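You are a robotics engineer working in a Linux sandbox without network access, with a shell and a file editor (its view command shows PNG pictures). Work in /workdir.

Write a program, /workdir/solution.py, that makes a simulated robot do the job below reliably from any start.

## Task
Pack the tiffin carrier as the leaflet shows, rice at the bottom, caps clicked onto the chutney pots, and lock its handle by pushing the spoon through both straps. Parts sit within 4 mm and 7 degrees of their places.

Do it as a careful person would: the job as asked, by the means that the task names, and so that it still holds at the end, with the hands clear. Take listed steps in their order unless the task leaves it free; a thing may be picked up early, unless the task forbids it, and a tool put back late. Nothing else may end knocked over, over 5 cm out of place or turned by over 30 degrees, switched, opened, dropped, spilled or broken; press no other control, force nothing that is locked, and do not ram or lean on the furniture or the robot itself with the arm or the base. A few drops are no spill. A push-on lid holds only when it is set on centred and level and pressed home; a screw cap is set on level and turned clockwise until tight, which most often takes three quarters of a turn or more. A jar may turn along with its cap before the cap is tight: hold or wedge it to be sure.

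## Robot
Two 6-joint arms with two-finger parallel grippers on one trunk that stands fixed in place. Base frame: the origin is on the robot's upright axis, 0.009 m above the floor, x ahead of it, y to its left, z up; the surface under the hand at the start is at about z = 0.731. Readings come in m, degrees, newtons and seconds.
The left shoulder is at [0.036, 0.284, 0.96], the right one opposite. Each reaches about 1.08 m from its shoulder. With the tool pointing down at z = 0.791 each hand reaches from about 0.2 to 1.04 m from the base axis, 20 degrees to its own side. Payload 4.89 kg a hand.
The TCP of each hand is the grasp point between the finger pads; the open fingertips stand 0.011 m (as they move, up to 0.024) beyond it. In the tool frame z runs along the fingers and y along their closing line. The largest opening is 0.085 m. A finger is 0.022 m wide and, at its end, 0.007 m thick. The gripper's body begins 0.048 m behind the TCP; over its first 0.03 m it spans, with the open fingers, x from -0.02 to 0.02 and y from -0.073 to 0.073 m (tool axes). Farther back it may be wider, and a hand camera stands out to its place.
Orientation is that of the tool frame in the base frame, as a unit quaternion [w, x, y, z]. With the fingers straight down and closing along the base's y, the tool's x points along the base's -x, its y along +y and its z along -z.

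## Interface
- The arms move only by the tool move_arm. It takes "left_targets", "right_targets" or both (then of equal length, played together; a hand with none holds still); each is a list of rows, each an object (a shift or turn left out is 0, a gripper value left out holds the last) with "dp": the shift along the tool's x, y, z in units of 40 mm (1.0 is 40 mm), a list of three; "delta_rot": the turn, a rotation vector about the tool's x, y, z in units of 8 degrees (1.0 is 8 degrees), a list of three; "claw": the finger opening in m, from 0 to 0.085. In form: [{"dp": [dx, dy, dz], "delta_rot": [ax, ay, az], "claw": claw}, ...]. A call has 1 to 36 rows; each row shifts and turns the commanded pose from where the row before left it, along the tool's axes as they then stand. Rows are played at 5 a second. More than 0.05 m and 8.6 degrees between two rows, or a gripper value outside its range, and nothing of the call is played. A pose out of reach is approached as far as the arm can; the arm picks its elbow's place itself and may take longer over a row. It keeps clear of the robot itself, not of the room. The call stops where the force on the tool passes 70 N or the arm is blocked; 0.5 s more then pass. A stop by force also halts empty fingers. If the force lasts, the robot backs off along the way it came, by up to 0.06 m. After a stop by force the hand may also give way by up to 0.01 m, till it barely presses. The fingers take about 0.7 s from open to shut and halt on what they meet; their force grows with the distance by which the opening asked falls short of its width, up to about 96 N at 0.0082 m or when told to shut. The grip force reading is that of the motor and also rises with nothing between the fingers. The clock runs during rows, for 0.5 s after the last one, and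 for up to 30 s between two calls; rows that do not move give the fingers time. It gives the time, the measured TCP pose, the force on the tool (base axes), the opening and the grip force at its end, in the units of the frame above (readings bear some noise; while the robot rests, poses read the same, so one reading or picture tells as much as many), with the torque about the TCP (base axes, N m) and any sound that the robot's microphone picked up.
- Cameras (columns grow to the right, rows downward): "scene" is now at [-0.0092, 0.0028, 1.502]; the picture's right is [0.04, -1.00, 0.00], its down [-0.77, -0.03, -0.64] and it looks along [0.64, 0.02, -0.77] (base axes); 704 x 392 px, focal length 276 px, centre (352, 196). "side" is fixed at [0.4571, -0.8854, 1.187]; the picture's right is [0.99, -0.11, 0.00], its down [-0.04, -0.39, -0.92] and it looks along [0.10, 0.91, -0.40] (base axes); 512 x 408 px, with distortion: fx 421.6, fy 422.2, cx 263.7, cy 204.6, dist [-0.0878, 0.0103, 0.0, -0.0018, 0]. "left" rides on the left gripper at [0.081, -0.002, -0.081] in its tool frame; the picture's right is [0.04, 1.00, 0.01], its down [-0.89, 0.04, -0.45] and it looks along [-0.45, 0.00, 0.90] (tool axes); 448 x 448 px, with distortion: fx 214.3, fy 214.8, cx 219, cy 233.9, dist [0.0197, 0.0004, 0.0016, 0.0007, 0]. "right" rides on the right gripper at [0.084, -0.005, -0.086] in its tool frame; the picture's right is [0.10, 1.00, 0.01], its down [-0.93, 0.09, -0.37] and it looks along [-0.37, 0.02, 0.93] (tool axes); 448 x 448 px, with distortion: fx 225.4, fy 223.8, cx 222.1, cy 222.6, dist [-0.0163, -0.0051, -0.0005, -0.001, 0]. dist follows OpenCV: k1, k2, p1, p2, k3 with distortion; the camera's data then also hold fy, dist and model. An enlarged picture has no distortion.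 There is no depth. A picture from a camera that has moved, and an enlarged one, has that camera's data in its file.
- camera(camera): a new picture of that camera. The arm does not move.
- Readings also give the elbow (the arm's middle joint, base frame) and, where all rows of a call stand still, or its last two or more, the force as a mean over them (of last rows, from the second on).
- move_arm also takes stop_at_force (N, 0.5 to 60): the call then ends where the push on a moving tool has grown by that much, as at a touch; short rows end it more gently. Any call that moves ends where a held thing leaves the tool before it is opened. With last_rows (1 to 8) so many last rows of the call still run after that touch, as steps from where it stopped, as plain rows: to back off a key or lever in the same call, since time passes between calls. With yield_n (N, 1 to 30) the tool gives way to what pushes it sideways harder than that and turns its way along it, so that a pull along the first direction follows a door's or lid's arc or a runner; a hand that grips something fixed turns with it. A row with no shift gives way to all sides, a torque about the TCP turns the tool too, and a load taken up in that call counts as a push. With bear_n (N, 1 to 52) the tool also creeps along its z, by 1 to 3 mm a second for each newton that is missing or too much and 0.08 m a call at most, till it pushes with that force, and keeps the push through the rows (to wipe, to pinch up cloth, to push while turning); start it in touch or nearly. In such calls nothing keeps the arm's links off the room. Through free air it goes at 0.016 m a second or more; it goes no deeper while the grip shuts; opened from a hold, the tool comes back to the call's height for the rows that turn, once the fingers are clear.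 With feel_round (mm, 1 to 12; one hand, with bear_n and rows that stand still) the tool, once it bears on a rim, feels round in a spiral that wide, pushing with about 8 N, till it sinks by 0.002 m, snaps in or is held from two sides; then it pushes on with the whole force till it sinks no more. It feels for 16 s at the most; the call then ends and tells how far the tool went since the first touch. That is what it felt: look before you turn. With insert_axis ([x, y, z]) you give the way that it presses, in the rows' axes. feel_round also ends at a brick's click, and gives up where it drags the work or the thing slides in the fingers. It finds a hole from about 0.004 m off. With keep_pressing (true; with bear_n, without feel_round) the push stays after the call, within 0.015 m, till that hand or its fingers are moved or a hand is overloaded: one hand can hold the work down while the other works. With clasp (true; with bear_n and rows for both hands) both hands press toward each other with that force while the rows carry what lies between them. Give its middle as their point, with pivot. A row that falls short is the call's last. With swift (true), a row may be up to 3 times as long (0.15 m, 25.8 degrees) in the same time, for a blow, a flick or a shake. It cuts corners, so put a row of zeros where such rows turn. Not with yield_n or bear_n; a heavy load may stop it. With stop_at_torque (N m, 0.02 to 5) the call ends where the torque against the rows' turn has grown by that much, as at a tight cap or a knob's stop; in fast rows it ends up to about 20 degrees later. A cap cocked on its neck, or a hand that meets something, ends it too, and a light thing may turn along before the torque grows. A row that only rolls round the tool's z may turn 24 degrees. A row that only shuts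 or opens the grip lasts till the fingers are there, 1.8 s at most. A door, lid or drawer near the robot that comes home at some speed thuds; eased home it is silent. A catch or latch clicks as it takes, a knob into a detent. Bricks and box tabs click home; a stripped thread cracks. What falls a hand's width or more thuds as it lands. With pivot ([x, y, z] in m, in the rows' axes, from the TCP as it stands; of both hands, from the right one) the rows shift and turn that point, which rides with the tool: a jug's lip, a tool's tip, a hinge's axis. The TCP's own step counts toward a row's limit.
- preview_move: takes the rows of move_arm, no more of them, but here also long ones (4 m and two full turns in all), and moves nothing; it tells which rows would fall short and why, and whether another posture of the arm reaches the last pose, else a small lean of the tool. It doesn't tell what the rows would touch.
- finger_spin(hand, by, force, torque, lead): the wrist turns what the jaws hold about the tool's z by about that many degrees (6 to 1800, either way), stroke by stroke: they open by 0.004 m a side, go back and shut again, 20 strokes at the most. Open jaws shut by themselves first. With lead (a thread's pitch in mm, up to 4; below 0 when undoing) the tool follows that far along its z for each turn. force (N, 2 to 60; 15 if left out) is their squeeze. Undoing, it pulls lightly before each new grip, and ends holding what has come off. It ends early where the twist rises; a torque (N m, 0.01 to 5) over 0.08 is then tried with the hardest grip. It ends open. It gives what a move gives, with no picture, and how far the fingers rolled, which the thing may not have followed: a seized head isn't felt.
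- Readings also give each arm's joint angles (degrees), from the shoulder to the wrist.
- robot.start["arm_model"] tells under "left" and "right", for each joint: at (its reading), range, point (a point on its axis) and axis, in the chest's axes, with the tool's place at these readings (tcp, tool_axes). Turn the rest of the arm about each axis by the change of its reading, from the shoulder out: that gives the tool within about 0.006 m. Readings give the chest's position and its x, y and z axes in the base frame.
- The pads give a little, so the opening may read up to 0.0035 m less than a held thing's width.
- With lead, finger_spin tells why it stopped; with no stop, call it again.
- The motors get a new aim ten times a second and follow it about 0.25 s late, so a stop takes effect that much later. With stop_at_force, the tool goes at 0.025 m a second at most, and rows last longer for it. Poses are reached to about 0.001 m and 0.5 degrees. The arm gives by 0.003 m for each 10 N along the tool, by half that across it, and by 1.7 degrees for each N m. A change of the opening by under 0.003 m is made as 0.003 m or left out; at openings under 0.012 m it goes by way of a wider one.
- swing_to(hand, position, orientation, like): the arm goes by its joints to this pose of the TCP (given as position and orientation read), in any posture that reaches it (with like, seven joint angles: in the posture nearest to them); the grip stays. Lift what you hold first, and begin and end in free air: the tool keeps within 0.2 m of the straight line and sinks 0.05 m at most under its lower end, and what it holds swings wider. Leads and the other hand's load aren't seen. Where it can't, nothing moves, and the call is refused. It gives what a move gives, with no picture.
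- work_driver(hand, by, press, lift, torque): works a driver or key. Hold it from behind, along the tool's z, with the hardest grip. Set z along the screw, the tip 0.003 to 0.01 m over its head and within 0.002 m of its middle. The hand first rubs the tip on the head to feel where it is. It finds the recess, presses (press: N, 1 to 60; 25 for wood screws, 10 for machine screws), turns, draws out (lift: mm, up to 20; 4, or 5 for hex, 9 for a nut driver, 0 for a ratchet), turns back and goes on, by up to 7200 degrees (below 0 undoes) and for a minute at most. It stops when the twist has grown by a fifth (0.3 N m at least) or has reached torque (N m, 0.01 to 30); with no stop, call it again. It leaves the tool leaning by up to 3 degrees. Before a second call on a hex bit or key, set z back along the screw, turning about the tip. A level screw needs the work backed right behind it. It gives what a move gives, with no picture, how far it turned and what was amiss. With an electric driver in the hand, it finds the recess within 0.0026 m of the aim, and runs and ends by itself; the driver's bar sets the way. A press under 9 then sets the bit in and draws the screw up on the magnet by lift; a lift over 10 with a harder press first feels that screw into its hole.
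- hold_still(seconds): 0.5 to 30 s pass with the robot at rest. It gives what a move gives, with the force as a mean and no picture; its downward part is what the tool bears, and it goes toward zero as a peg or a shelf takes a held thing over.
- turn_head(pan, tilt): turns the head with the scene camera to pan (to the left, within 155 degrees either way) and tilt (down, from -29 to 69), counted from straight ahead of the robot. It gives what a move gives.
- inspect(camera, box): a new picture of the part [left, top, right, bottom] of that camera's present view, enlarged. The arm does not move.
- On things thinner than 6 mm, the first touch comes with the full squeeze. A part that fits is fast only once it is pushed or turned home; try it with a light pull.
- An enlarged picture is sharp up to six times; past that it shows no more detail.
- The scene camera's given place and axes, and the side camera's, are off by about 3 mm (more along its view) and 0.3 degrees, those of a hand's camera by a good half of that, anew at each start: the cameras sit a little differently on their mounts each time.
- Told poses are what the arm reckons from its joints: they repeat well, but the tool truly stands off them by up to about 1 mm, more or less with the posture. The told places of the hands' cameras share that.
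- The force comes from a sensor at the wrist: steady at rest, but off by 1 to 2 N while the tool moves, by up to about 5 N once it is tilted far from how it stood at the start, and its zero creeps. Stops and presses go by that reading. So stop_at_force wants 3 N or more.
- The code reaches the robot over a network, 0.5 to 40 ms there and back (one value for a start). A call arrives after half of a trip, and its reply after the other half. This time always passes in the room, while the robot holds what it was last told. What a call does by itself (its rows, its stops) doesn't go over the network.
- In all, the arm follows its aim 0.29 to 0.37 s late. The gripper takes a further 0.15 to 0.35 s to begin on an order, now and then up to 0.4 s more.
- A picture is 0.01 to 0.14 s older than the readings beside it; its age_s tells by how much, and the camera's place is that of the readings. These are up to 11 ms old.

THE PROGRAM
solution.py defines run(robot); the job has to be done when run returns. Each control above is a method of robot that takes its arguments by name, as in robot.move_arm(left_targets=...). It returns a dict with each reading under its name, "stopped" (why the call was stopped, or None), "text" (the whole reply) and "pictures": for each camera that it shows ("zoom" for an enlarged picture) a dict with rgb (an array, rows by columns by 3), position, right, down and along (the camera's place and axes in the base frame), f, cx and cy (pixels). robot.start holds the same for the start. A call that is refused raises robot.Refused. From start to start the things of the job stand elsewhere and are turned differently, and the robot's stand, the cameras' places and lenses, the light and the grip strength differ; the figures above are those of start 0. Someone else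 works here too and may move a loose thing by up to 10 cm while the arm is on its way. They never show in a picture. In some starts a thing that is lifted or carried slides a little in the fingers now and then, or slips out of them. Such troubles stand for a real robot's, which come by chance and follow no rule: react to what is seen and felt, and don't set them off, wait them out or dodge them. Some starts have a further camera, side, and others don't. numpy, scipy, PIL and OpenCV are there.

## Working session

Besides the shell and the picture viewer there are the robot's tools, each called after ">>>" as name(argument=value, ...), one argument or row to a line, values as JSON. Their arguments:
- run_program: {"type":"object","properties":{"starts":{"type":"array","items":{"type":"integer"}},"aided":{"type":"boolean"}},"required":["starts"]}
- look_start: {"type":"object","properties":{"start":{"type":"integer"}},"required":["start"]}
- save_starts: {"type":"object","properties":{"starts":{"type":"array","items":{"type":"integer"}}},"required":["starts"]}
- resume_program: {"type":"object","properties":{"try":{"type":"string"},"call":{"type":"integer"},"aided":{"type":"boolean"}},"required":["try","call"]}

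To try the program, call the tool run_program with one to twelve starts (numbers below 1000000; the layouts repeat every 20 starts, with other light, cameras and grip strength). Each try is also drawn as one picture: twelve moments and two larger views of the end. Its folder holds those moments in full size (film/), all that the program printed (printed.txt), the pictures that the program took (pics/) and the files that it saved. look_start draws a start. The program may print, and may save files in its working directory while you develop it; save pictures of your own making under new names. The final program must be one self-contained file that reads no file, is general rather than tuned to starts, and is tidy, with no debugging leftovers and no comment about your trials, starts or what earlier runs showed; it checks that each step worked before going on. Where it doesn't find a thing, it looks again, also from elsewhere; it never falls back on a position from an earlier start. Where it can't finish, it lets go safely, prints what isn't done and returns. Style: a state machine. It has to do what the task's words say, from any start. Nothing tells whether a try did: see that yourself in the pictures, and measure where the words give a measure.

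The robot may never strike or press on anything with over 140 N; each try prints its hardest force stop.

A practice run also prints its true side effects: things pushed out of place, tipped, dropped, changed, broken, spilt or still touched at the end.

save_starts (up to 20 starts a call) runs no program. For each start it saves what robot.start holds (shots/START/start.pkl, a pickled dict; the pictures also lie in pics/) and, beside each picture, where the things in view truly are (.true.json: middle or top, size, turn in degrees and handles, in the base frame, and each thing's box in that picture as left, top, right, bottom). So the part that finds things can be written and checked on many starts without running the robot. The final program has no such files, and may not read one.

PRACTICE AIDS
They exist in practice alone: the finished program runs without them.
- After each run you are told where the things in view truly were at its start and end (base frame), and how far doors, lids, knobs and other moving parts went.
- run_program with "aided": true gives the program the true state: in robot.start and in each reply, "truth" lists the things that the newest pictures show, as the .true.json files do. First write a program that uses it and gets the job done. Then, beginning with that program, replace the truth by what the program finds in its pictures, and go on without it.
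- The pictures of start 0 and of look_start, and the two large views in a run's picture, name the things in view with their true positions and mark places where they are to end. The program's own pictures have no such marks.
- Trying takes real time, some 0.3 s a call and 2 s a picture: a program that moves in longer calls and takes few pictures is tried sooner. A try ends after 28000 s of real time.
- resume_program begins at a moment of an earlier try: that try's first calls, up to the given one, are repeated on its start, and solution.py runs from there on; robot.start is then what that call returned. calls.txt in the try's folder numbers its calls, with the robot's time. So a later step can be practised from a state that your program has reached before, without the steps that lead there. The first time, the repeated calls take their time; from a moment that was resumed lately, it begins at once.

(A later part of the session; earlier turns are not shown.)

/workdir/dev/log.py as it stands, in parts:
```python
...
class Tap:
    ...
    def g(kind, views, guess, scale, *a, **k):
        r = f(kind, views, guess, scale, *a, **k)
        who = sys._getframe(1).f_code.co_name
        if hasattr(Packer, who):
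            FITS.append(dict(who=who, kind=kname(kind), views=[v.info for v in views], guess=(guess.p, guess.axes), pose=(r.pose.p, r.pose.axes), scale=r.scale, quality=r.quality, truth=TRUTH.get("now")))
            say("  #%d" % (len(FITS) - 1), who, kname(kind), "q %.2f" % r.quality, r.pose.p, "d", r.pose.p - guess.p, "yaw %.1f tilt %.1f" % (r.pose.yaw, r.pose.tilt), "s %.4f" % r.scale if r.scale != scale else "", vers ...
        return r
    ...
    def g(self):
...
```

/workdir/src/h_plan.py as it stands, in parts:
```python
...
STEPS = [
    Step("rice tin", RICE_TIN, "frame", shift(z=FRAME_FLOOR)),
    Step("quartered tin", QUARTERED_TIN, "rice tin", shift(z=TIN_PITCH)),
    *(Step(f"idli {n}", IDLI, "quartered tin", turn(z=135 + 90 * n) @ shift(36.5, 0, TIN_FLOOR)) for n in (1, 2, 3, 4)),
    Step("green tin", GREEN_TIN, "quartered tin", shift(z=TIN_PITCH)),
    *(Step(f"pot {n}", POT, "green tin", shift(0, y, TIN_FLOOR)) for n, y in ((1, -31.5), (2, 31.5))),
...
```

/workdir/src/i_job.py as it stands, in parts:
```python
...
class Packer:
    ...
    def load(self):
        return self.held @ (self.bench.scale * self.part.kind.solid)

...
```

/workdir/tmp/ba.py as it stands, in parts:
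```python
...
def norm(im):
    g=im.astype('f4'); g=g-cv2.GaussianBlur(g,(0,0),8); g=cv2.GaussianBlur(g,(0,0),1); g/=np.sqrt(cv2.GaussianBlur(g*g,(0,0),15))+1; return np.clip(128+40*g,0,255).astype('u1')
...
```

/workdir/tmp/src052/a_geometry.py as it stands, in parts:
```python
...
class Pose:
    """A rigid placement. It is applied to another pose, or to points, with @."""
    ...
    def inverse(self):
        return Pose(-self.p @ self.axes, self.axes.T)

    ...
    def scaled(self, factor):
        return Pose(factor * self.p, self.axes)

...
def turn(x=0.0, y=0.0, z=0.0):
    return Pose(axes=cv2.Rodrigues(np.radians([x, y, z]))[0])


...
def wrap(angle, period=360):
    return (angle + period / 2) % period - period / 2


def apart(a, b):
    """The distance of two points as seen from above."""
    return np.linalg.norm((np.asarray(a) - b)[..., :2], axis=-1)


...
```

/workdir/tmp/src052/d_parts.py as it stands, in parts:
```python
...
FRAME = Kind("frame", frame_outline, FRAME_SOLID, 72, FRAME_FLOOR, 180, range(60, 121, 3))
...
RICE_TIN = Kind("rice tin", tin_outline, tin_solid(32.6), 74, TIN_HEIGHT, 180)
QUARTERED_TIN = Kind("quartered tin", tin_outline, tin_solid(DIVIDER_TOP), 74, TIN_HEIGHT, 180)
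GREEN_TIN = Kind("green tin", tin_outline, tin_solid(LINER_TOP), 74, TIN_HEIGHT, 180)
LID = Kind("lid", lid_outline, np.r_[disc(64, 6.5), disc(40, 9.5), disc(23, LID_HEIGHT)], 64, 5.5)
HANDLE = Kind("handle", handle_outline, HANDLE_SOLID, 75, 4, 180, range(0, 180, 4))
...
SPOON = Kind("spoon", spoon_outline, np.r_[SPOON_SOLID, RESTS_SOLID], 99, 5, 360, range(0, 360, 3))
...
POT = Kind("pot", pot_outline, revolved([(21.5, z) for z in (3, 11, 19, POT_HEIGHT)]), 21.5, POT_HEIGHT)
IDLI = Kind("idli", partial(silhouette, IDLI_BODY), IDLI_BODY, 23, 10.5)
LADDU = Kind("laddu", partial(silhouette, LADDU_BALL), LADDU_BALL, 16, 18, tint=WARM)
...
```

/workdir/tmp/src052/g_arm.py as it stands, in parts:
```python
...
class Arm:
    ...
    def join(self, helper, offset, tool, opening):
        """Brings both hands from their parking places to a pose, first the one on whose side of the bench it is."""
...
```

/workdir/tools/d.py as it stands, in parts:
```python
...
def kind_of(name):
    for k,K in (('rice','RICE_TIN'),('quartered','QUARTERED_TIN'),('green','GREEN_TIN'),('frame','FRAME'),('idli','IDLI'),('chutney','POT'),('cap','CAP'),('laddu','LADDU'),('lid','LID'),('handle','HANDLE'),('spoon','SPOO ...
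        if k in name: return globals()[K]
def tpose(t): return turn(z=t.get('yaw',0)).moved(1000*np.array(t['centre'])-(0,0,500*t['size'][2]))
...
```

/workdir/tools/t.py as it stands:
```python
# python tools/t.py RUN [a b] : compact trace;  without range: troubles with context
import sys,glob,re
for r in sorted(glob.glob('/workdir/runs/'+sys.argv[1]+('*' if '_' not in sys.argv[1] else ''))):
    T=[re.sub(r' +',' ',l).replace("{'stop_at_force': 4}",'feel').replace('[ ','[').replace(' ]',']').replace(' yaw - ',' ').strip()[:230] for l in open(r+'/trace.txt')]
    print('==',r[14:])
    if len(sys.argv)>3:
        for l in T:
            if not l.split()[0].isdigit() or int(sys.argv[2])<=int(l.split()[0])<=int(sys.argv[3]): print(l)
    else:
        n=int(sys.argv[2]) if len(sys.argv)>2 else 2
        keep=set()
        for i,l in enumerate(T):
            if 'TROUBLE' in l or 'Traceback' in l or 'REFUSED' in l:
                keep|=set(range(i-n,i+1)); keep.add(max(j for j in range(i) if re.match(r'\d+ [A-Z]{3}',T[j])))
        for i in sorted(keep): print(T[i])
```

```bash
cd /workdir && grep -E "(check|look) (rice|quart|green|lid)|TROUBLE" runs/054_start183/trace.txt | sed 's/  */ /g' | cut -c1-170; python tools/t.py 054_start183 100 125 | cut -c1-170
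```

```text
 60 #3 look rice tin q 0.65 [480.2 200.6 750.5] d [ 1.7 -0.7 0. ] yaw 28.9 tilt 0.0 | err [ 0.2 -0.4 -0. ] yaw -0.1 tilt* 0
 97 #10 check rice tin q 0.72 [642.4 29.6 753.7] d [-0.4 -0.7 -0.1] yaw 95.7 tilt 0.0 | err [-0.6 -0.4 0.2] yaw -0.3 tilt* 0
 101 #11 look quartered tin q 0.57 [640.7 241.4 749.9] d [ 2.2 -0.8 -0.5] yaw 71.4 tilt 0.0 | err [-0.3 -0.6 -0.6] yaw 0.4 tilt* 0
 140 #18 check quartered tin q 0.61 [641.5 29.6 797.5] d [-1.5 0.4 -0. ] yaw 95.4 tilt 0.0 | err [ 0.5 -0.4 -1. ] yaw 0.4 tilt* 1
 146 #19 look lid q 0.82 [ 673. -174.2 750.1] d [ 0.2 0.7 -0.3] yaw 0.0 tilt 0.0 | err [ 0. -0.2 0.1] yaw - tilt* 0
 243 !! TROUBLE it doesn't sit right
 294 #67 look green tin q 0.71 [ 510.6 -198. 750. ] d [ 2.6 0.8 -0.4] yaw 34.7 tilt 0.0 | err [-0.4 0. -0.5] yaw -0.3 tilt* 0
 329 #75 check green tin q 0.75 [640.4 30.9 840.5] d [-0.9 1.2 -0.8] yaw 95.4 tilt 1.1 | err [-0.2 -0.2 -2. ] yaw 0.4 tilt* 1
 329 !! TROUBLE it doesn't sit right
 334 #76 look green tin q 0.59 [641.5 30.8 841.4] d [ 1.1 -0.1 0. ] yaw 95.3 tilt 0.0 | err [ 0.5 -0.2 -1.1] yaw 0.3 tilt* 1
 574 #145 look lid q 0.84 [ 673. -174.2 750.6] d [ 0. -0. 0.5] yaw 0.0 tilt 0.0 | err [ 0. -0.2 0.6] yaw - tilt* 0
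 602 #152 check lid q 0.83 [639.5 30.5 885.8] d [-1.1 0.3 -0.1] yaw 95.8 tilt 1.2 | err [-0.3 0.6 0.8] yaw - tilt* 1
 602 !! TROUBLE it doesn't sit right
 608 #153 look lid q 0.73 [639.3 30. 885.9] d [-0.3 -0.5 -0.1] yaw 95.8 tilt 0.0 | err [-0.7 -0. 0.9] yaw - tilt* 1
== 054_start183
101 #11 look quartered tin q 0.57 [640.7 241.4 749.9] d [2.2 -0.8 -0.5] yaw 71.4 tilt 0.0 | err [-0.3 -0.6 -0.6] yaw 0.4 tilt* 0
101 PLAN quartered tin
101 cost 0.38 [581.5 261.3 804.9] yaw -109 pitch -0.0 roll 0.0 way [0. 0. 45.] cpu 0.6
101 TAKE quartered tin left
107 l claw 13.6 [580.8 261.7 1010.1] F [0.4, 0.0, 0.6] w 13.9 g 0.1
107 r claw 13.6 [698.4 216.7 1013.5] F [0.0, 0.5, -1.6] w 13.9 g 0.0
108 l [581. 261.7 849.3] F [0.4, -0.2, 0.1] w 13.9 g 0.0
108 r [698.5 217.9 852.] F [0.1, 0.0, -1.4] w 13.9 g 0.0
109 #12 take quartered tin q 0.78 [640.8 242. 749.9] d [0.1 0.5 -0.] yaw 71.2 tilt 0.0 | err [-0.2 -0. -0.6] yaw 0.2 tilt* 0
110 l feel [581.1 262. 836.2] F [0.3, -0.2, 0.4] w 13.9 g 0.0
110 r feel [698.5 216.6 838.8] F [-0.1, 0.8, -1.2] w 13.9 g 0.1
111 l feel [581.8 261.9 804.7] F [0.5, 0.0, 0.8] w 13.9 g 0.1
111 r feel [699.6 218.3 815.8] F [0.5, 0.8, -0.9] w 13.9 g 0.1
112 l claw 0.0 [582.2 261.9 804.5] F [2.3, 0.0, 0.3] w 3.7 g 20.0
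112 r claw 0.0 [699.6 218.7 816.5] F [-1.7, 0.5, -1.3] w 3.1 g 18.7
113 l {'stop_at_force': 9} [581.9 261.4 849.2] F [-1.3, -0.5, -4.1] w 4.8 g 20.2
113 r {'stop_at_force': 9} [698.8 216. 853.] F [1.7, 0.8, 0.5] w 3.1 g 18.2
114 #13 measure_load quartered tin q 0.66 [640.3 240.3 789.6] d [-0.3 -0.8 -4.6] yaw 69.7 tilt 0.4 | err [1.4 0.2 -0.9] yaw -0.3 tilt* 4
115 l [581.6 261.2 1010.6] F [0.0, -0.5, -2.5] w 4.8 g 20.6
115 r [698. 214.4 1014.8] F [0.3, 1.2, -0.6] w 3.1 g 18.8
115 AIM quartered tin
116 l [730.1 -23.5 1015.] F [-2.8, -0.8, -2.7] w 5.1 g 21.7
116 r [854.9 -15.5 1016.] F [3.3, 1.6, 0.0] w 2.7 g 18.7
118 l [580.5 -41.3 1015.8] F [-3.9, -1.0, -2.8] w 5.1 g 21.1
118 r [705.8 -32.8 1016.8] F [4.1, 1.2, -0.7] w 2.7 g 18.4
120 #14 measure_load quartered tin q 0.62 [642.4 -37.1 955.8] d [0.1 -1.3 -0.4] yaw 95.5 tilt 1.6 | err [1.5 0.6 -0.7] yaw 0.5 tilt* 5
120 #15 remeasure rice tin q 0.55 [643. 29.3 753.7] d [0.6 -0.3 -0.1] yaw 95.2 tilt 0.0 | err [0. -0.7 0.2] yaw 0.2 tilt* 0
120 #16 remeasure straps q 0.44 [642.9 30.4 750.4] d [0.2 0.2 0.] yaw 95.7 tilt 0.0
120 cost 0.12 [580.8 23.7 857.1] yaw -83 pitch 0.3 roll 0.0 way [-0.2 1. 136.9] cpu 0.3
120 PLACE quartered tin
121 l [580.5 24.4 1016.3] F [-3.0, -1.1, -3.2] w 5.1 g 21.0
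121 r [705.6 31.8 1017.6] F [3.3, 0.4, -0.5] w 2.7 g 18.3
122 l feel [580.5 24.6 994.6] F [-2.1, -0.8, -2.8] w 5.1 g 21.1
122 r feel [705.3 31.8 995.8] F [1.8, 1.6, 0.1] w 2.7 g 18.2
123 l feel [580.9 24.8 993.3] F [-4.3, -0.8, -2.4] w 5.1 g 20.8
123 r feel [705.8 32.9 995.3] F [4.7, 1.0, -0.2] w 2.7 g 18.1
124 #17 measure_load quartered tin q 0.61 [643. 31.2 932.9] d [-0.1 0.7 -0.8] yaw 95.4 tilt 0.6 | err [2. 1. -1.6] yaw 0.4 tilt* 5
125 l [580.8 24.8 993.4] F [-4.5, -1.0, -2.5] w 5.1 g 21.4
125 r [705.7 32.8 995.5] F [4.2, 1.2, -0.3] w 2.7 g 18.4
```

```bash
cd /workdir && python - <<'EOF'
import pickle
L=pickle.load(open('runs/054_start187/log.pkl','rb'))
for t in L[0][0][2]['truth']: 
    print({k:v for k,v in t.items() if k not in ('box','boxes')})
print()
for t in L[1][-1]['truth']: print(t['name'],t['centre'],t.get('yaw'))
EOF
ls runs/054_start187; ls shots/0/pics; python -c "
import json;d=json.load(open('shots/0/pics/'+[f for f in __import__('os').listdir('shots/0/pics') if 'scene.true' in f][0]));print(json.dumps(d)[:1500])"
```

```text
{'name': 'lemon rice tin', 'centre': [0.668, 0.177, 0.772], 'size': [0.158, 0.135, 0.05], 'yaw': 48.0, 'tilt': 0, 'foot_top_z': [0.747, 0.797]}
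{'name': 'quartered tiffin tin', 'centre': [0.538, -0.248, 0.772], 'size': [0.158, 0.135, 0.05], 'yaw': -88.0, 'tilt': 0, 'foot_top_z': [0.747, 0.797]}
{'name': 'green lined tiffin tin', 'centre': [0.5, 0.172, 0.772], 'size': [0.158, 0.135, 0.05], 'yaw': 95.0, 'tilt': 0, 'foot_top_z': [0.747, 0.797]}
{'name': 'small idli', 'centre': [0.742, 0.369, 0.758], 'size': [0.049, 0.049, 0.023], 'yaw': 52.0, 'tilt': 0, 'foot_top_z': [0.747, 0.77]}
{'name': 'small idli', 'centre': [0.607, 0.345, 0.758], 'size': [0.049, 0.049, 0.023], 'yaw': -39.0, 'tilt': 0, 'foot_top_z': [0.747, 0.77]}
{'name': 'small idli', 'centre': [0.45, 0.336, 0.758], 'size': [0.049, 0.049, 0.023], 'yaw': -90.0, 'tilt': 0, 'foot_top_z': [0.747, 0.77]}
{'name': 'small idli', 'centre': [0.496, -0.352, 0.758], 'size': [0.049, 0.049, 0.023], 'yaw': 84.0, 'tilt': 0, 'foot_top_z': [0.747, 0.77]}
{'name': 'chutney pot', 'centre': [0.579, 0.293, 0.761], 'size': [0.046, 0.046, 0.029], 'yaw': 8.0, 'tilt': 0, 'foot_top_z': [0.747, 0.776]}
{'name': 'laddu', 'centre': [0.584, 0.076, 0.764], 'size': [0.035, 0.035, 0.034], 'yaw': -22.0, 'tilt': 0, 'foot_top_z': [0.747, 0.781]}
{'name': 'chutney pot', 'centre': [0.708, -0.352, 0.761], 'size': [0.046, 0.046, 0.029], 'yaw': 81.0, 'tilt': 0, 'foot_top_z': [0.747, 0.776]}
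{'name': 'laddu', 'centre': [0.61, -0.113, 0.764], 'size': [0.035, 0.035, 0.034], 'yaw': 94.0, 'tilt': 0, 'foot_top_z': [0.747, 0.781]}
{'name': 'tiffin lid', 'centre': [0.721, -0.229, 0.756], 'size': [0.135, 0.135, 0.019], 'yaw': -24.0, 'tilt': 0, 'foot_top_z': [0.747, 0.766]}
{'name': 'tiffin carrier handle', 'centre': [0.534, -0.027, 0.776], 'size': [0.157, 0.029, 0.059], 'yaw': 109.0, 'tilt': 0, 'foot_top_z': [0.747, 0.806]}
{'name': 'long locking spoon', 'centre': [0.487, -0.035, 0.761], 'size': [0.211, 0.031, 0.006], 'yaw': -82.0, 'tilt': 0, 'foot_top_z': [0.758, 0.764]}
{'name': 'blue pot cap', 'centre': [0.556, -0.379, 0.753], 'size': [0.052, 0.052, 0.012], 'yaw': 20.0, 'tilt': 0, 'foot_top_z': [0.747, 0.759]}
{'name': 'blue pot cap', 'centre': [0.876, -0.273, 0.741], 'size': [0.052, 0.052, 0.012], 'yaw': 13.0, 'tilt': 0, 'foot_top_z': [0.735, 0.747]}

lemon rice tin [0.681, -0.026, 0.776] 92.0
quartered tiffin tin [0.682, -0.025, 0.822] -89.0
green lined tiffin tin [0.681, -0.023, 0.867] 91.0
small idli [0.652, 0.003, 0.813] 84.0
small idli [0.653, -0.054, 0.813] 143.0
small idli [0.708, -0.05, 0.813] -125.0
small idli [0.709, 0.004, 0.813] -171.0
chutney pot [0.647, -0.023, 0.861] -79.0
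laddu [0.681, -0.064, 0.864] -19.0
chutney pot [0.716, -0.022, 0.861] 122.0
laddu [0.68, 0.02, 0.864] 155.0
tiffin lid [0.681, -0.022, 0.898] -8.0
tiffin carrier handle [0.681, -0.025, 0.937] 92.0
long locking spoon [0.68, -0.044, 0.913] -88.0
blue pot cap [0.647, -0.023, 0.875] 66.0
blue pot cap [0.716, -0.022, 0.875] 119.0
calls.txt
film
film.png
log.pkl
pics
printed.txt
solution.py
trace.txt
000_left.json
000_left.png
000_left.true.json
000_right.json
000_right.png
000_right.true.json
000_scene.json
000_scene.png
000_scene.true.json
000_side.json
000_side.png
000_side.true.json
{"time_s": 0.0, "things": [{"name": "lemon rice tin", "centre": [0.543, 0.198, 0.765], "size": [0.148, 0.127, 0.047], "yaw": 90.0, "tilt": 0, "foot_top_z": [0.742, 0.789], "box": [277, 191, 323, 229]}, {"name": "quartered tiffin tin", "centre": [0.547, -0.185, 0.765], "size": [0.148, 0.127, 0.047], "yaw": 28.0, "tilt": 0, "foot_top_z": [0.742, 0.789], "box": [396, 193, 437, 231]}, {"name": "green lined tiffin tin", "centre": [0.72, 0.209, 0.765], "size": [0.148, 0.127, 0.047], "yaw": 128.0, "tilt": 0, "foot_top_z": [0.742, 0.789], "box": [285, 156, 323, 188]}, {"name": "small idli", "centre": [0.508, -0.338, 0.753], "size": [0.046, 0.046, 0.021], "yaw": -135.0, "tilt": 0, "foot_top_z": [0.742, 0.764], "box": [456, 219, 471, 232]}, {"name": "small idli", "centre": [0.495, 0.426, 0.742], "size": [0.046, 0.046, 0.021], "yaw": -145.0, "tilt": 0, "foot_top_z": [0.731, 0.752], "box": [224, 217, 238, 230]}, {"name": "small idli", "centre": [0.628, 0.367, 0.753], "size": [0.046, 0.046, 0.021], "yaw": -174.0, "tilt": 0, "foot_top_z": [0.742, 0.764], "box": [251, 186, 265, 197]}, {"name": "small idli", "centre": [0.798, 0.386, 0.742], "size": [0.046, 0.046, 0.021], "yaw": 47.0, "tilt": 0, "foot_top_z": [0.731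, 0.752], "box": [259, 157, 271, 165]}, {"name": "chutney pot", "centre": [0.68, 0.393, 0.756], "size": [0.043, 0.043, 0.027], "yaw": 78.0, "tilt": 0, "foot_top_z": [0.742, 0.769], "box": [247, 173, 261, 186]}, {"name": "laddu", "centre": [0.62, 0.148, 0.758], "size": [0.032, 0.032
```

```bash
cd /workdir && cat > tools/g.py <<'EOF'
# python tools/g.py RUN.. : final true offsets of each part from its place in the FRAME (aided runs); (along, across)
import sys; sys.path.insert(0,'/workdir/tools')
from d import *
np.set_printoptions(precision=1)
allv={}
for r in sorted(sum((glob.glob('/workdir/runs/'+a+'*') for a in sys.argv[1:]),[])):
    L=pickle.load(open(r+'/log.pkl','rb')); s=L[1][-1]['scale']; o={}
    for F in L[1]:
        if F['who']!='check': continue
        T=[(kind_of(t['name']),tpose(t)) for t in F['truth'] or [] if t['size'][0]<.26]
        one=lambda k:next((p for kk,p in T if kk is k),None)
        R,H=one(RICE_TIN),one(HANDLE)
        if not(R and H) or apart(R.p,H.p)>8: continue
        B=Pose((R.p+H.p)/2,turn(z=90+wrap(R.yaw-90,180)/2+wrap(H.yaw-90,180)/2).axes)
        for k in (RICE_TIN,QUARTERED_TIN,IDLI,GREEN_TIN,POT,LADDU,LID,SPOON):
            seats=[(turn(z=y)@st.seat.scaled(s)).p for st in STEPS if st.kind is k for y in (0,180)]
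            e=[min(((B.inverse()@p.p-q)[:2] for q in seats),key=np.linalg.norm) for kk,p in T if kk is k]
            e=[x for x in e if np.linalg.norm(x)<15]
            if len(e)==len(seats)//2: o[k.name]=e
    print(r[14:],' '.join('%s %s'%(k[:4],'/'.join('%.1f'%np.linalg.norm(x) for x in v) if len(v)>1 else '%.1f,%.1f'%tuple(v[0])) for k,v in o.items()),' MAX %.1f'%max(np.linalg.norm(x) for v in o.values() for x in v))
    for k,v in o.items(): allv.setdefault(k,[]).extend(v)
for k,v in allv.items(): print(k,len(v),np.percentile(np.linalg.norm(v,axis=1),[50,90,97,100]).round(1),'mean',np.mean(v,axis=0),'sd',np.std(v,axis=0))
EOF
python tools/g.py 049 051 052 054
```

```text
049_start104 rice 0.1,-0.5 quar 1.2,-1.4 idli 3.2/1.7/2.7/2.1 gree 1.2,-1.4 pot 2.6/2.8 ladd 0.8/2.4 lid 0.2,-1.5 spoo 1.4,-0.2  MAX 3.2
049_start120 rice 1.0,-0.1 quar 0.0,0.0 idli 1.3/1.7/0.6/3.5 gree 0.9,-1.1 pot 2.5/1.9 ladd 0.8/1.7 lid 1.9,-2.1 spoo -2.0,1.3  MAX 3.5
049_start140 rice -0.0,-0.5 quar -2.0,-0.3 idli 3.6/0.9/2.8/1.7 gree -0.9,1.6 pot 3.0/2.7 ladd 0.3/0.8 lid -1.0,0.6 spoo 1.1,0.9  MAX 3.6
049_start141 rice -0.5,0.0 quar 0.5,-1.0 idli 2.6/2.1/2.0/2.2 gree -0.5,-1.0 pot 2.3/2.2 ladd 1.6/1.1 lid -0.5,-1.0 spoo 0.2,-0.2  MAX 2.6
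049_start142 rice 1.0,-0.4 quar 1.0,-0.4 idli 2.0/1.2/2.9/2.7 gree 0.0,-0.5 pot 2.3/1.3 ladd 0.7/1.6 lid -0.0,0.5 spoo 3.0,0.6  MAX 3.0
049_start143 rice 1.0,-0.1 quar 1.9,-1.2 idli 3.0/4.2/3.1/2.2 gree 2.0,-0.2 pot 1.8/2.0 ladd 2.3/1.3 lid 2.0,-0.2 spoo 0.3,0.9  MAX 4.2
049_start144 rice 0.5,-0.5 quar 1.5,0.6 idli 4.5/4.5/3.4/3.1 gree 1.5,-0.4 pot 3.2/2.8 ladd 1.0/1.9 lid 1.5,-0.4 spoo -0.1,-0.0  MAX 4.5
049_start145 rice 0.0,0.0 quar 0.0,0.0 idli 2.2/2.0/0.9/1.2 gree -1.1,0.9 pot 0.8/1.5 ladd 1.7/1.7 lid 0.0,0.0 spoo 0.4,-0.5  MAX 2.2
049_start146 rice 1.0,0.0 quar 1.0,-2.0 idli 2.8/3.7/3.2/2.9 gree 1.0,0.0 pot 1.1/1.1 ladd 2.0/2.0 lid 0.0,-1.0 spoo -0.4,0.0  MAX 3.7
049_start147 rice 0.0,0.0 quar 0.0,0.0 idli 3.3/2.4/1.1/3.3 gree -0.0,-1.0 pot 1.6/0.7 ladd 2.8/1.4 lid -0.0,-1.0 spoo 1.2,-0.7  MAX 3.3
049_start148 rice 0.5,-0.5 quar -0.5,-0.5 idli 1.7/2.6/2.7/3.5 gree 0.5,-0.5 pot 1.4/1.8 ladd 2.8/2.6 lid 0.4,-1.5 spoo 1.8,0.6  MAX 3.5
049_start149 rice 0.1,-1.0 quar 0.1,-1.0 idli 1.5/2.2/3.8/2.4 gree -0.9,-1.1 pot 3.0/1.5 ladd 2.5/0.7 lid -0.9,-1.1 spoo 4.0,1.5  MAX 4.2
051_start160 rice 0.5,-0.0 quar 0.5,-1.0 idli 0.7/2.8/2.9/1.9 gree 0.5,-1.0 pot 1.1/1.8 ladd 1.5/1.7 lid -0.5,-2.0 spoo -0.5,0.3  MAX 2.9
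051_start161 rice 1.0,-0.1 quar 2.0,0.9 idli 5.0/3.7/2.5/2.7 gree 0.1,1.0 pot 2.5/1.9 ladd 1.1/2.9 lid 1.0,-0.1 spoo -2.2,1.0  MAX 5.0
052_start140 rice 0.0,0.0 quar -1.0,0.0 idli 0.1/1.5/1.4/3.3 gree -3.0,1.1 pot 3.7/4.1 ladd 3.1/3.4 lid -2.9,2.1 spoo -1.9,-0.3  MAX 4.1
052_start142 rice 0.0,-0.5 quar -1.0,-0.6 idli 2.9/2.0/1.4/1.1 gree 1.0,-0.4 pot 0.7/1.1 ladd 2.6/2.0 lid 0.0,-0.5 spoo -1.0,-0.4  MAX 2.9
052_start162 rice 0.5,0.0 quar -0.4,-1.0 idli 1.6/3.5/1.1/0.7 gree -1.4,-1.1 pot 1.8/2.6 ladd 2.2/1.0 lid -2.4,-1.1 spoo 0.4,1.1  MAX 3.5
052_start163 rice 0.4,-0.5 quar 0.4,-0.5 idli 2.1/2.4/2.2/0.2 gree 0.5,0.4 pot 1.4/1.7 ladd 2.4/0.4 lid 0.6,1.4 spoo -0.3,0.2  MAX 2.4
052_start164 rice 0.5,0.1 quar 1.6,-0.8 idli 2.8/3.2/2.8/2.3 gree 1.6,-0.8 pot 2.0/2.1 ladd 2.0/0.3 lid 1.6,-0.8 spoo -1.0,-0.9  MAX 3.2
052_start165 rice 0.0,0.0 quar 0.1,-1.0 idli 2.0/1.3/1.5/2.1 gree -1.0,-0.1 pot 1.8/2.2 ladd 0.6/1.5 lid -1.9,-1.2 spoo -1.7,1.3  MAX 2.2
052_start166 rice 1.0,0.0 quar 0.0,-1.0 idli 0.8/1.2/2.8/0.3 gree -1.0,-1.0 pot 1.6/2.6 ladd 1.3/2.2 lid 0.1,-2.0 spoo 0.5,0.6  MAX 2.8
052_start167 rice -0.0,-0.5 quar 1.0,-0.5 idli 2.3/1.4/2.6/1.9 gree 1.1,1.5 pot 3.2/1.2 ladd 1.3/1.8 lid 0.0,0.5 spoo -1.8,1.4  MAX 3.2
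052_start168 rice 0.0,0.5 quar -1.0,-0.4 idli 0.6/2.4/2.0/0.6 gree -1.0,-0.4 pot 1.6/2.7 ladd 2.4/3.9 lid -1.1,-1.4 spoo -1.8,-0.2  MAX 3.9
052_start169 rice 0.0,0.0 quar 2.1,-0.8 idli 3.6/1.6/3.6/4.8 gree 2.1,-0.8 pot 3.5/2.9 ladd 2.5/3.3 lid 2.2,-1.8 spoo -1.8,-1.1  MAX 4.8
054_start180 rice 0.5,-0.0 quar -0.5,-1.0 idli 0.8/1.9/1.7/2.3 gree 1.5,-1.0 pot 1.4/1.7 ladd 1.0/3.0 lid 2.5,-1.1 spoo -1.5,0.5  MAX 3.0
054_start181 rice 0.0,0.5 quar -0.1,-1.5 idli 2.0/2.1/1.8/4.0 gree -0.0,-0.5 pot 1.9/1.0 ladd 2.0/1.9 lid -0.0,-0.5 spoo 1.8,-0.9  MAX 4.0
054_start182 rice 0.5,0.5 quar 0.5,0.5 idli 2.2/1.0/1.8/1.7 gree 2.4,1.6 pot 2.2/2.2 ladd 1.8/3.0 lid 1.5,0.6 spoo -0.6,0.6  MAX 3.0
054_start183 rice -1.0,-0.4 quar -0.9,1.6 idli 0.4/0.7/1.5/1.8 gree -0.9,1.6 pot 2.5/3.7 ladd 1.0/3.0 lid -0.8,2.6 spoo -1.7,0.3  MAX 3.7
054_start184 rice 0.5,0.0 quar 1.6,-0.9 idli 2.1/3.2/3.2/3.1 gree 2.6,-0.8 pot 3.1/3.4 ladd 2.4/3.0 lid 1.8,-2.8 spoo -2.0,0.1  MAX 3.4
054_start185 rice -0.5,-0.1 quar -0.5,-0.1 idli 2.3/1.6/1.0/1.6 gree -0.5,-0.1 pot 1.0/1.6 ladd 0.8/0.2 lid -0.6,0.9 spoo 0.7,1.0  MAX 2.3
054_start186 rice 0.5,0.0 quar 2.5,0.0 idli 2.9/4.5/1.2/3.9 gree 2.5,-1.0 pot 1.6/2.9 ladd 3.6/2.7 lid 2.5,-1.0 spoo 0.1,1.0  MAX 4.5
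054_start187 rice -0.5,0.0 quar 0.5,-1.0 idli 2.0/1.4/2.5/1.8 gree 2.5,-0.1 pot 3.7/2.7 ladd 3.1/4.3 lid 3.5,-0.1 spoo -0.3,1.6  MAX 4.3
054_start188 rice 0.5,0.5 quar 0.5,-0.5 idli 0.9/1.3/0.9/0.9 gree -1.5,-0.4 pot 2.6/2.5 ladd 1.6/0.9 lid -1.6,-1.4 spoo -0.2,0.6  MAX 2.6
054_start189 rice -0.5,-0.5 quar -1.5,-0.6 idli 1.7/0.8/1.6/1.6 gree -0.5,0.5 pot 0.4/2.6 ladd 3.4/0.3 lid -1.5,0.4 spoo -0.4,-0.1  MAX 3.4
rice tin 34 [0.5 1.  1.1 1.1] mean [ 0.3 -0.1] sd [0.5 0.3]
quartered tin 34 [1.1 2.2 2.2 2.5] mean [ 0.3 -0.5] sd [1.1 0.7]
idli 136 [2.1 3.5 4.5 5. ] mean [ 0.8 -0.1] sd [1.6 1.5]
green tin 34 [1.4 2.6 2.9 3.2] mean [ 0.3 -0.2] sd [1.4 0.9]
pot 68 [2.1 3.2 3.7 4.1] mean [ 0.1 -0.2] sd [1.7 1.5]
laddu 68 [1.8 3.1 3.6 4.3] mean [ 0.3 -0.4] sd [1.7 1.1]
lid 34 [1.6 2.8 3.5 3.6] mean [ 0.2 -0.5] sd [1.5 1.2]
spoon 34 [1.4 2.4 3.  4.2] mean [-0.2  0.3] sd [1.5 0.7]
```

```bash
cd /workdir && cat > tmp/n2.py <<'EOF'
import sys; sys.path.insert(0,'/workdir/tools')
from d import *
np.set_printoptions(precision=2)
rows={}
for r in sorted(sum((glob.glob('/workdir/runs/'+a+'*') for a in ('049','051','052','054')),[])):
    L=pickle.load(open(r+'/log.pkl','rb')); Fs=L[1]
    def true(F,k):
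        return next((tpose(t) for t in F['truth'] or [] if t['size'][0]<.26 and kind_of(t['name']) is k),None)
    for k,b in ((QUARTERED_TIN,RICE_TIN),(GREEN_TIN,QUARTERED_TIN),(LID,GREEN_TIN)):
        i=next(i for i,F in enumerate(Fs) if F['who']=='check' and F['kind']==k.name)
        C=Fs[i]; M=next(F for F in Fs[i::-1] if F['who']=='measure_load'); R=next(F for F in Fs[i::-1] if F['who']=='remeasure' and F['kind']==b.name)
        if not all([true(C,k),true(C,b),true(M,k),true(R,b)]): continue
        A=turn(z=90+wrap(true(C,b).yaw-90,180)).axes
        f=lambda v:(v@A)[:2]
        final=f(true(C,k).p-true(C,b).p); eb=f(R['pose'][0]-true(R,b).p); eh=f(true(M,k).p-Pose(*M['pose'])@(0,0,23 if k is not LID else 9))
        ec=f(C['pose'][0]-true(C,k).p); dc=f(C['pose'][0]-C['guess'][0]); mv=f(true(C,b).p-true(R,b).p)
        rows.setdefault(k.name,[]).append(np.r_[final,eb,eh,final-eb-eh,ec,dc-final,mv])
for k,v in rows.items():
    v=np.array(v); print(k,len(v))
    for j,n in enumerate('final base-err held-err rest check-err check-d-err base-moved'.split()): print('  %-12s mean'%n,v[:,2*j:2*j+2].mean(0),'sd',v[:,2*j:2*j+2].std(0),'corr w final',[round(np.corrcoef(v[:,a],v[:,2*j+a])[0,1],2) for a in (0,1)])
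EOF
python tmp/n2.py
```

```text
quartered tin 34
  final        mean [-0.08  0.01] sd [1.07 0.68] corr w final [np.float64(1.0), np.float64(1.0)]
  base-err     mean [0.14 0.02] sd [0.44 0.48] corr w final [np.float64(0.39), np.float64(0.12)]
  held-err     mean [-0.15  0.02] sd [0.53 0.62] corr w final [np.float64(0.22), np.float64(-0.01)]
  rest         mean [-0.08 -0.03] sd [1.02 0.96] corr w final [np.float64(0.77), np.float64(0.66)]
  check-err    mean [0.3  0.05] sd [0.48 0.48] corr w final [np.float64(-0.03), np.float64(-0.32)]
  check-d-err  mean [ 0.16 -0.11] sd [0.61 0.63] corr w final [np.float64(-0.29), np.float64(-0.36)]
  base-moved   mean [ 0.01 -0.15] sd [0.34 0.55] corr w final [np.float64(0.03), np.float64(-0.02)]
green tin 34
  final        mean [0.43 0.26] sd [0.89 0.73] corr w final [np.float64(1.0), np.float64(1.0)]
  base-err     mean [0.19 0.06] sd [0.52 0.44] corr w final [np.float64(0.16), np.float64(0.25)]
  held-err     mean [ 0.06 -0.14] sd [0.53 0.42] corr w final [np.float64(0.13), np.float64(-0.0)]
  rest         mean [0.18 0.34] sd [0.93 0.83] corr w final [np.float64(0.8), np.float64(0.75)]
  check-err    mean [0.03 0.02] sd [0.48 0.59] corr w final [np.float64(0.02), np.float64(0.05)]
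  check-d-err  mean [-0.08 -0.18] sd [0.49 0.56] corr w final [np.float64(-0.11), np.float64(-0.18)]
  base-moved   mean [ 0.08 -0.15] sd [0.29 0.35] corr w final [np.float64(0.06), np.float64(-0.05)]
lid 34
  final        mean [-0.17 -0.34] sd [0.7  0.76] corr w final [np.float64(1.0), np.float64(1.0)]
  base-err     mean [ 0.17 -0.06] sd [0.37 0.45] corr w final [np.float64(0.18), np.float64(0.55)]
  held-err     mean [-0.22 -0.21] sd [0.45 0.45] corr w final [np.float64(0.27), np.float64(0.15)]
  rest         mean [-0.12 -0.07] sd [0.61 0.59] corr w final [np.float64(0.83), np.float64(0.74)]
  check-err    mean [0.25 0.19] sd [0.48 0.55] corr w final [np.float64(-0.49), np.float64(-0.1)]
  check-d-err  mean [0.07 0.22] sd [0.45 0.47] corr w final [np.float64(-0.68), np.float64(-0.59)]
  base-moved   mean [-0.   -0.03] sd [0.01 0.17] corr w final [np.float64(-0.03), np.float64(0.15)]
```

```bash
cd /workdir && cat > tmp/n3.py <<'EOF'
import sys; sys.path.insert(0,'/workdir/tools')
from d import *
np.set_printoptions(precision=2)
rows={}
def hp(rep,h):
    w,x,y,z=rep[h+'_orientation']; return Pose(1000*np.array(rep[h+'_position']),Rotation.from_quat([x,y,z,w]).as_matrix())
for r in sorted(sum((glob.glob('/workdir/runs/'+a+'*') for a in sys.argv[1:]),[])):
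    L=pickle.load(open(r+'/log.pkl','rb')); Fs=L[1]
    def true(F,k):
        return next((tpose(t) for t in F['truth'] or [] if t['size'][0]<.26 and kind_of(t['name']) is k),None)
    for k,b in ((QUARTERED_TIN,RICE_TIN),(GREEN_TIN,QUARTERED_TIN),(LID,GREEN_TIN)):
        i=next(i for i,F in enumerate(Fs) if F['who']=='check' and F['kind']==k.name)
        C=Fs[i]; M=next(F for F in Fs[i::-1] if F['who']=='measure_load'); R=next(F for F in Fs[i::-1] if F['who']=='remeasure' and F['kind']==b.name)
        S=next(F for F in Fs[i::-1] if F['who']=='remeasure' and F['kind']=='straps')
        if not all([true(C,k),true(C,b),true(M,k),true(R,b)]): continue
        A=turn(z=90+wrap(true(C,b).yaw-90,180)).axes
        f=lambda v:(v@A)[:2]
        c=M['views'][0][0]; h=L[0][c][1]['camera']; T0=Pose(*M['views'][0][2]); held=T0.inverse()@Pose(*M['pose'])
        j=next(j for j in range(c+1,c+60) if L[0][j][0]=='move_arm' and 'claw' in L[0][j][1][h+'_targets'][0])
        T=hp(L[0][j-1][2],h); o='left' if h=='right' else 'right'
        servo=f((T@held).p-R['pose'][0])
        held2=hp(L[0][c-1][2],o).inverse()@Pose(*M['pose']); servo2=f((hp(L[0][j-1][2],o)@held2).p-R['pose'][0])*(k is not LID)
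        final=f(true(C,k).p-true(C,b).p)
        rows.setdefault(k.name,[]).append(np.r_[final,servo,servo2,(servo+servo2)/2,f(S['pose'][0]-R['pose'][0]),f(true(M,k).p-true(C,b).p)])
for k,v in rows.items():
    v=np.array(v); print(k,len(v))
    for j,n in enumerate('final servo servo2 both straps hover'.split()): print('  %-12s mean'%n,v[:,2*j:2*j+2].mean(0),'sd',v[:,2*j:2*j+2].std(0),'corr',np.array([np.corrcoef(v[:,a],v[:,2*j+a])[0,1] for a in (0,1)]),'resid',(v[:,:2]-v[:,2*j:2*j+2]).std(0))
EOF
python tmp/n3.py 049 051 052 054 2>/dev/null
```

```text
quartered tin 34
  final        mean [-0.08  0.01] sd [1.07 0.68] corr [1. 1.] resid [0. 0.]
  servo        mean [ 0.31 -0.13] sd [0.8  0.75] corr [0.36 0.35] resid [1.08 0.82]
  servo2       mean [ 0.22 -0.07] sd [0.81 0.97] corr [0.32 0.22] resid [1.11 1.06]
  both         mean [ 0.26 -0.1 ] sd [0.74 0.8 ] corr [0.37 0.3 ] resid [1.05 0.88]
  straps       mean [-0.29 -0.02] sd [0.78 0.49] corr [0.06 0.03] resid [1.29 0.83]
  hover        mean [-0.2   0.16] sd [1.12 1.02] corr [0.35 0.14] resid [1.25 1.14]
green tin 34
  final        mean [0.43 0.26] sd [0.89 0.73] corr [1. 1.] resid [0. 0.]
  servo        mean [0.14 0.06] sd [0.72 0.53] corr [0.53 0.47] resid [0.79 0.68]
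  servo2       mean [0.22 0.17] sd [0.81 0.69] corr [0.47 0.58] resid [0.88 0.66]
  both         mean [0.18 0.12] sd [0.73 0.58] corr [0.53 0.55] resid [0.8  0.64]
  straps       mean [-0.25  0.55] sd [1.34 0.71] corr [0.08 0.12] resid [1.55 0.96]
  hover        mean [-0.06  0.57] sd [1.11 1.03] corr [0.37 0.3 ] resid [1.14 1.07]
lid 34
  final        mean [-0.17 -0.34] sd [0.7  0.76] corr [1. 1.] resid [0. 0.]
  servo        mean [-0.03 -0.15] sd [0.44 0.53] corr [0.57 0.75] resid [0.57 0.5 ]
  servo2       mean [0. 0.] sd [0. 0.] corr [nan nan] resid [0.7  0.76]
  both         mean [-0.01 -0.07] sd [0.22 0.26] corr [0.57 0.75] resid [0.6  0.59]
  straps       mean [-0.55  0.31] sd [1.56 0.87] corr [-0.1 -0.3] resid [1.77 1.31]
  hover        mean [-0.54  0.04] sd [1.53 0.81] corr [0.09 0.19] resid [1.62 1.  ]
```

```bash
cd /workdir && cat tmp/z6.py; python tmp/z6.py idli 049 051 052 054 | tail -12;  python tmp/z6.py laddu 049 051 052 054 | tail -6; python tmp/z6.py pot 049 051 052 054 | tail -6
```

```text
import sys; sys.path.insert(0,'/workdir/tools')
from d import *
K=KINDS[sys.argv[1]]; rows=[]
for r in sorted(sum((glob.glob('/workdir/runs/'+a+'*') for a in sys.argv[2:]),[])):
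    L=pickle.load(open(r+'/log.pkl','rb')); s=L[1][-1]['scale']
    for n,F in enumerate(L[1]):
        if F['who']!='check' or F['kind']!=K.name: continue
        M=[G for G in L[1][:n] if G['who']=='measure_load'][-1]
        P=snap(None,M['views'][0][0],L); v=P.visit; seat=P.seat
        t=truth_near(F,K,seat); t0=truth_near(M,K,Pose(*M['pose']))
        if not t or not t0: continue
        e=tpose(t).p-seat.p; ax=(v.goal@turn(y=180)).levelled().axes
        tool=Pose(*M['views'][0][2]); mid=v.goal@(tool.inverse()@(1000*np.array(t0['centre'])))-seat.p
        lean=(v.rest.axes[:,2]@ax)[0]
        rows.append(np.r_[(e@seat.axes)[:2],(e@ax)[:2],(mid@ax)[:2],np.degrees(np.arcsin(lean)),np.degrees(np.arcsin(v.goal.axes[2,0])),v.rest.p[2]-seat.p[2],P.arm.side])
A=np.array(rows); np.save('/workdir/tmp/idli.npy',A)
print('rad tan | tool x y | before release x y | lean pitch height side')
print(len(A),A.mean(0),A.std(0))
for lo,hi in ((-30,-5),(-5,5),(5,30)):
    B=A[(A[:,6]>lo)&(A[:,6]<hi)]
    if len(B): print(len(B),B.mean(0),B.std(0),'release shift',(B[:,2:4]-B[:,4:6]).mean(0),(B[:,2:4]-B[:,4:6]).std(0))
print(A[np.hypot(A[:,0],A[:,1])>2.9].round(1))
 [  0.4  -3.    0.4  -3.   -0.2  -0.1  -0.  -22.3  10.9   1. ]
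 [  1.6  -3.6   1.6  -3.6  -0.5  -0.2  -0.  -22.2  10.1   1. ]
 [  0.4   3.2  -0.4  -3.2   0.2  -0.1  -0.   21.9  10.3   1. ]
 [ -3.    0.6   3.   -0.6   1.5  -0.5  12.   11.9  13.2  -1. ]
 [ -3.3  -0.1   3.3   0.1   2.2   0.5  12.   12.   12.7   1. ]
 [  1.4   2.7   1.4   2.7  -0.8   0.7 -12.  -12.   12.3   1. ]
 [  2.7  -1.3  -2.3   2.    2.6  -0.2  12.   12.1  12.6   1. ]
 [ -3.    0.1  -3.    0.1  -0.9  -0.3 -12.  -12.5  13.    1. ]
 [ -3.    0.1  -3.    0.1  -0.9  -0.3 -12.  -12.5  13.    1. ]
 [  1.4  -2.9   1.4  -2.9  -1.    0.1 -12.  -11.8  12.9   1. ]
 [  1.8  -3.9   1.8  -3.9  -1.8  -0.9 -12.  -24.2  12.3   1. ]
 [ -2.8  -0.9  -2.8  -0.9  -1.6   1.3 -12.  -23.8  12.6   1. ]]
rad tan | tool x y | before release x y | lean pitch height side
68 [-0.19 -0.2   0.54  0.03  1.79 -0.1   6.47 -1.14  4.15  0.  ] [1.12 0.79 0.99 0.81 1.79 0.43 7.62 3.25 0.71 1.  ]
12 [  0.16  -0.06   0.13   0.19  -1.79  -0.16 -10.    -0.01   3.94  -0.17] [0.74 0.65 0.75 0.63 0.62 0.4  0.   0.11 0.34 0.99] release shift [1.92 0.35] [0.89 0.38]
56 [-0.26 -0.23  0.63 -0.01  2.56 -0.09 10.   -1.38  4.2   0.04] [1.17 0.81 1.02 0.84 0.7  0.43 0.   3.53 0.76 1.  ] release shift [-1.93  0.08] [0.76 0.8 ]
[]
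rad tan | tool x y | before release x y | lean pitch height side
68 [-0.19 -0.45  0.59 -0.18  0.39 -0.14 -0.    0.04  0.   -0.41] [0.64 0.77 0.68 0.64 0.68 0.42 0.   0.97 0.   0.91]
68 [-0.19 -0.45  0.59 -0.18  0.39 -0.14 -0.    0.04  0.   -0.41] [0.64 0.77 0.68 0.64 0.68 0.42 0.   0.97 0.   0.91] release shift [ 0.19 -0.04] [0.67 0.59]
[]
```

```bash
cd /workdir && python tmp/z6.py idli 049 051 052 054 | head -6; python - <<'EOF'
import numpy as np
np.set_printoptions(precision=1,suppress=True,linewidth=200)
A=np.load('/workdir/tmp/idli.npy')
print(np.percentile(A[:,0],[0,3,10,25,50,75,90,97,100]),np.percentile(A[:,1],[0,3,10,25,50,75,90,97,100]))
EOF
```

```text
rad tan | tool x y | before release x y | lean pitch height side
146 [ 0.07 -0.09 -0.41  0.02  0.56 -0.07  1.97  2.28 12.32  0.71] [ 1.57  1.25  1.5   1.27  1.53  0.54 11.15 15.18  0.93  0.7 ]
53 [ -0.55   0.03  -0.55   0.03  -1.15  -0.11 -12.   -14.06  12.64   0.81] [1.73 1.19 1.73 1.19 0.44 0.53 0.   4.48 0.47 0.58] release shift [0.59 0.14] [1.76 1.22]
16 [ 0.21 -0.41  0.2  -0.83 -0.01 -0.21 -0.    2.1  10.12  1.  ] [ 0.69  1.85  0.7   1.7   0.46  0.44  0.   21.44  0.45  0.  ] release shift [ 0.21 -0.63] [0.88 1.73]
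77 [ 0.46 -0.11 -0.44  0.18  1.86 -0.01 12.   13.57 12.56  0.58] [1.44 1.13 1.42 1.14 0.7  0.55 0.   4.03 0.54 0.81] release shift [-2.3   0.19] [1.58 1.19]
[[  1.7  -2.4   1.7  -2.4  -1.7   0.  -12.  -23.8  11.6   1. ]
[-3.3 -2.9 -2.4 -1.1  0.6  1.4  1.7  2.1  2.7] [-3.9 -2.9 -1.7 -0.9  0.1  0.8  1.4  1.8  3.2]
```

```bash
cd /workdir && python - <<'EOF'
import numpy as np
np.set_printoptions(precision=1,suppress=True,linewidth=220)
A=np.load('/workdir/tmp/idli.npy')
A=A[abs(A[:,6])>5]
sg=-np.sign(A[:,6]); before=A[:,4]*sg; pitch=-A[:,7]*sg
for s in (1,-1):
    m=sg==s; o=np.argsort(before[m])
    print(s); 
    for q in np.array_split(o,4): print('  before %.1f'%before[m][q].mean(),np.sort(A[m][q,0]))
for lo,hi in ((0,14),(14,40)):
    m=(pitch>lo)&(pitch<=hi); print('pitch',lo,hi,m.sum(),A[m,0].mean(),A[m,0].std())
for lo,hi in ((0,12.3),(12.3,12.8),(12.8,20)):
    m=(A[:,8]>lo)&(A[:,8]<=hi); print('h',lo,hi,m.sum(),A[m,0].mean(),A[m,0].std())
EOF
```

```text
1
  before -1.8 [-2.8 -2.7 -2.5 -2.4 -2.4 -2.3 -2.3 -1.9 -1.8 -0.3  1.7  1.8  2.   2.7]
  before -1.2 [-2.7 -2.1 -1.9 -1.3 -1.3 -1.3 -1.  -0.1  0.3  0.8  1.4  1.4  1.7]
  before -0.9 [-3.  -3.  -1.4 -1.2 -1.1 -0.9 -0.7 -0.   0.7  1.4  1.4  1.7  1.8]
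  before -0.7 [-3.  -2.8 -2.7 -2.3 -1.7 -0.5 -0.2  0.3  1.4  1.5  1.5  1.5  1.5]
-1
  before -2.6 [-1.5 -0.6 -0.5 -0.4  0.1  0.3  0.5  0.6  0.6  0.6  0.7  0.9  0.9  1.   1.1  1.2  1.2  1.4  1.5  2.7]
  before -2.1 [-3.3 -2.8 -2.   0.1  0.5  0.6  0.7  0.7  0.8  1.   1.   1.   1.1  1.1  1.1  1.2  1.2  1.8  1.8]
  before -1.7 [-2.8 -2.4 -2.4 -1.8 -0.4 -0.4 -0.1  1.   1.1  1.1  1.1  1.4  1.6  1.6  1.6  1.7  1.9  2.   2.7]
  before -0.9 [-3.  -2.9 -2.4 -1.4 -1.3 -0.   0.2  0.2  0.9  1.2  1.4  1.5  1.5  1.5  1.6  1.6  2.   2.2  2.2]
pitch 0 14 111 -0.08863599419615824 1.641586596735318
pitch 14 40 19 0.8610543097694364 1.3962937524834003
h 0 12.3 34 0.21121871351847835 1.5142512497357101
h 12.3 12.8 53 0.11823311222753072 1.6622346284979779
h 12.8 20 43 -0.16107801576375955 1.6937045902700878
```

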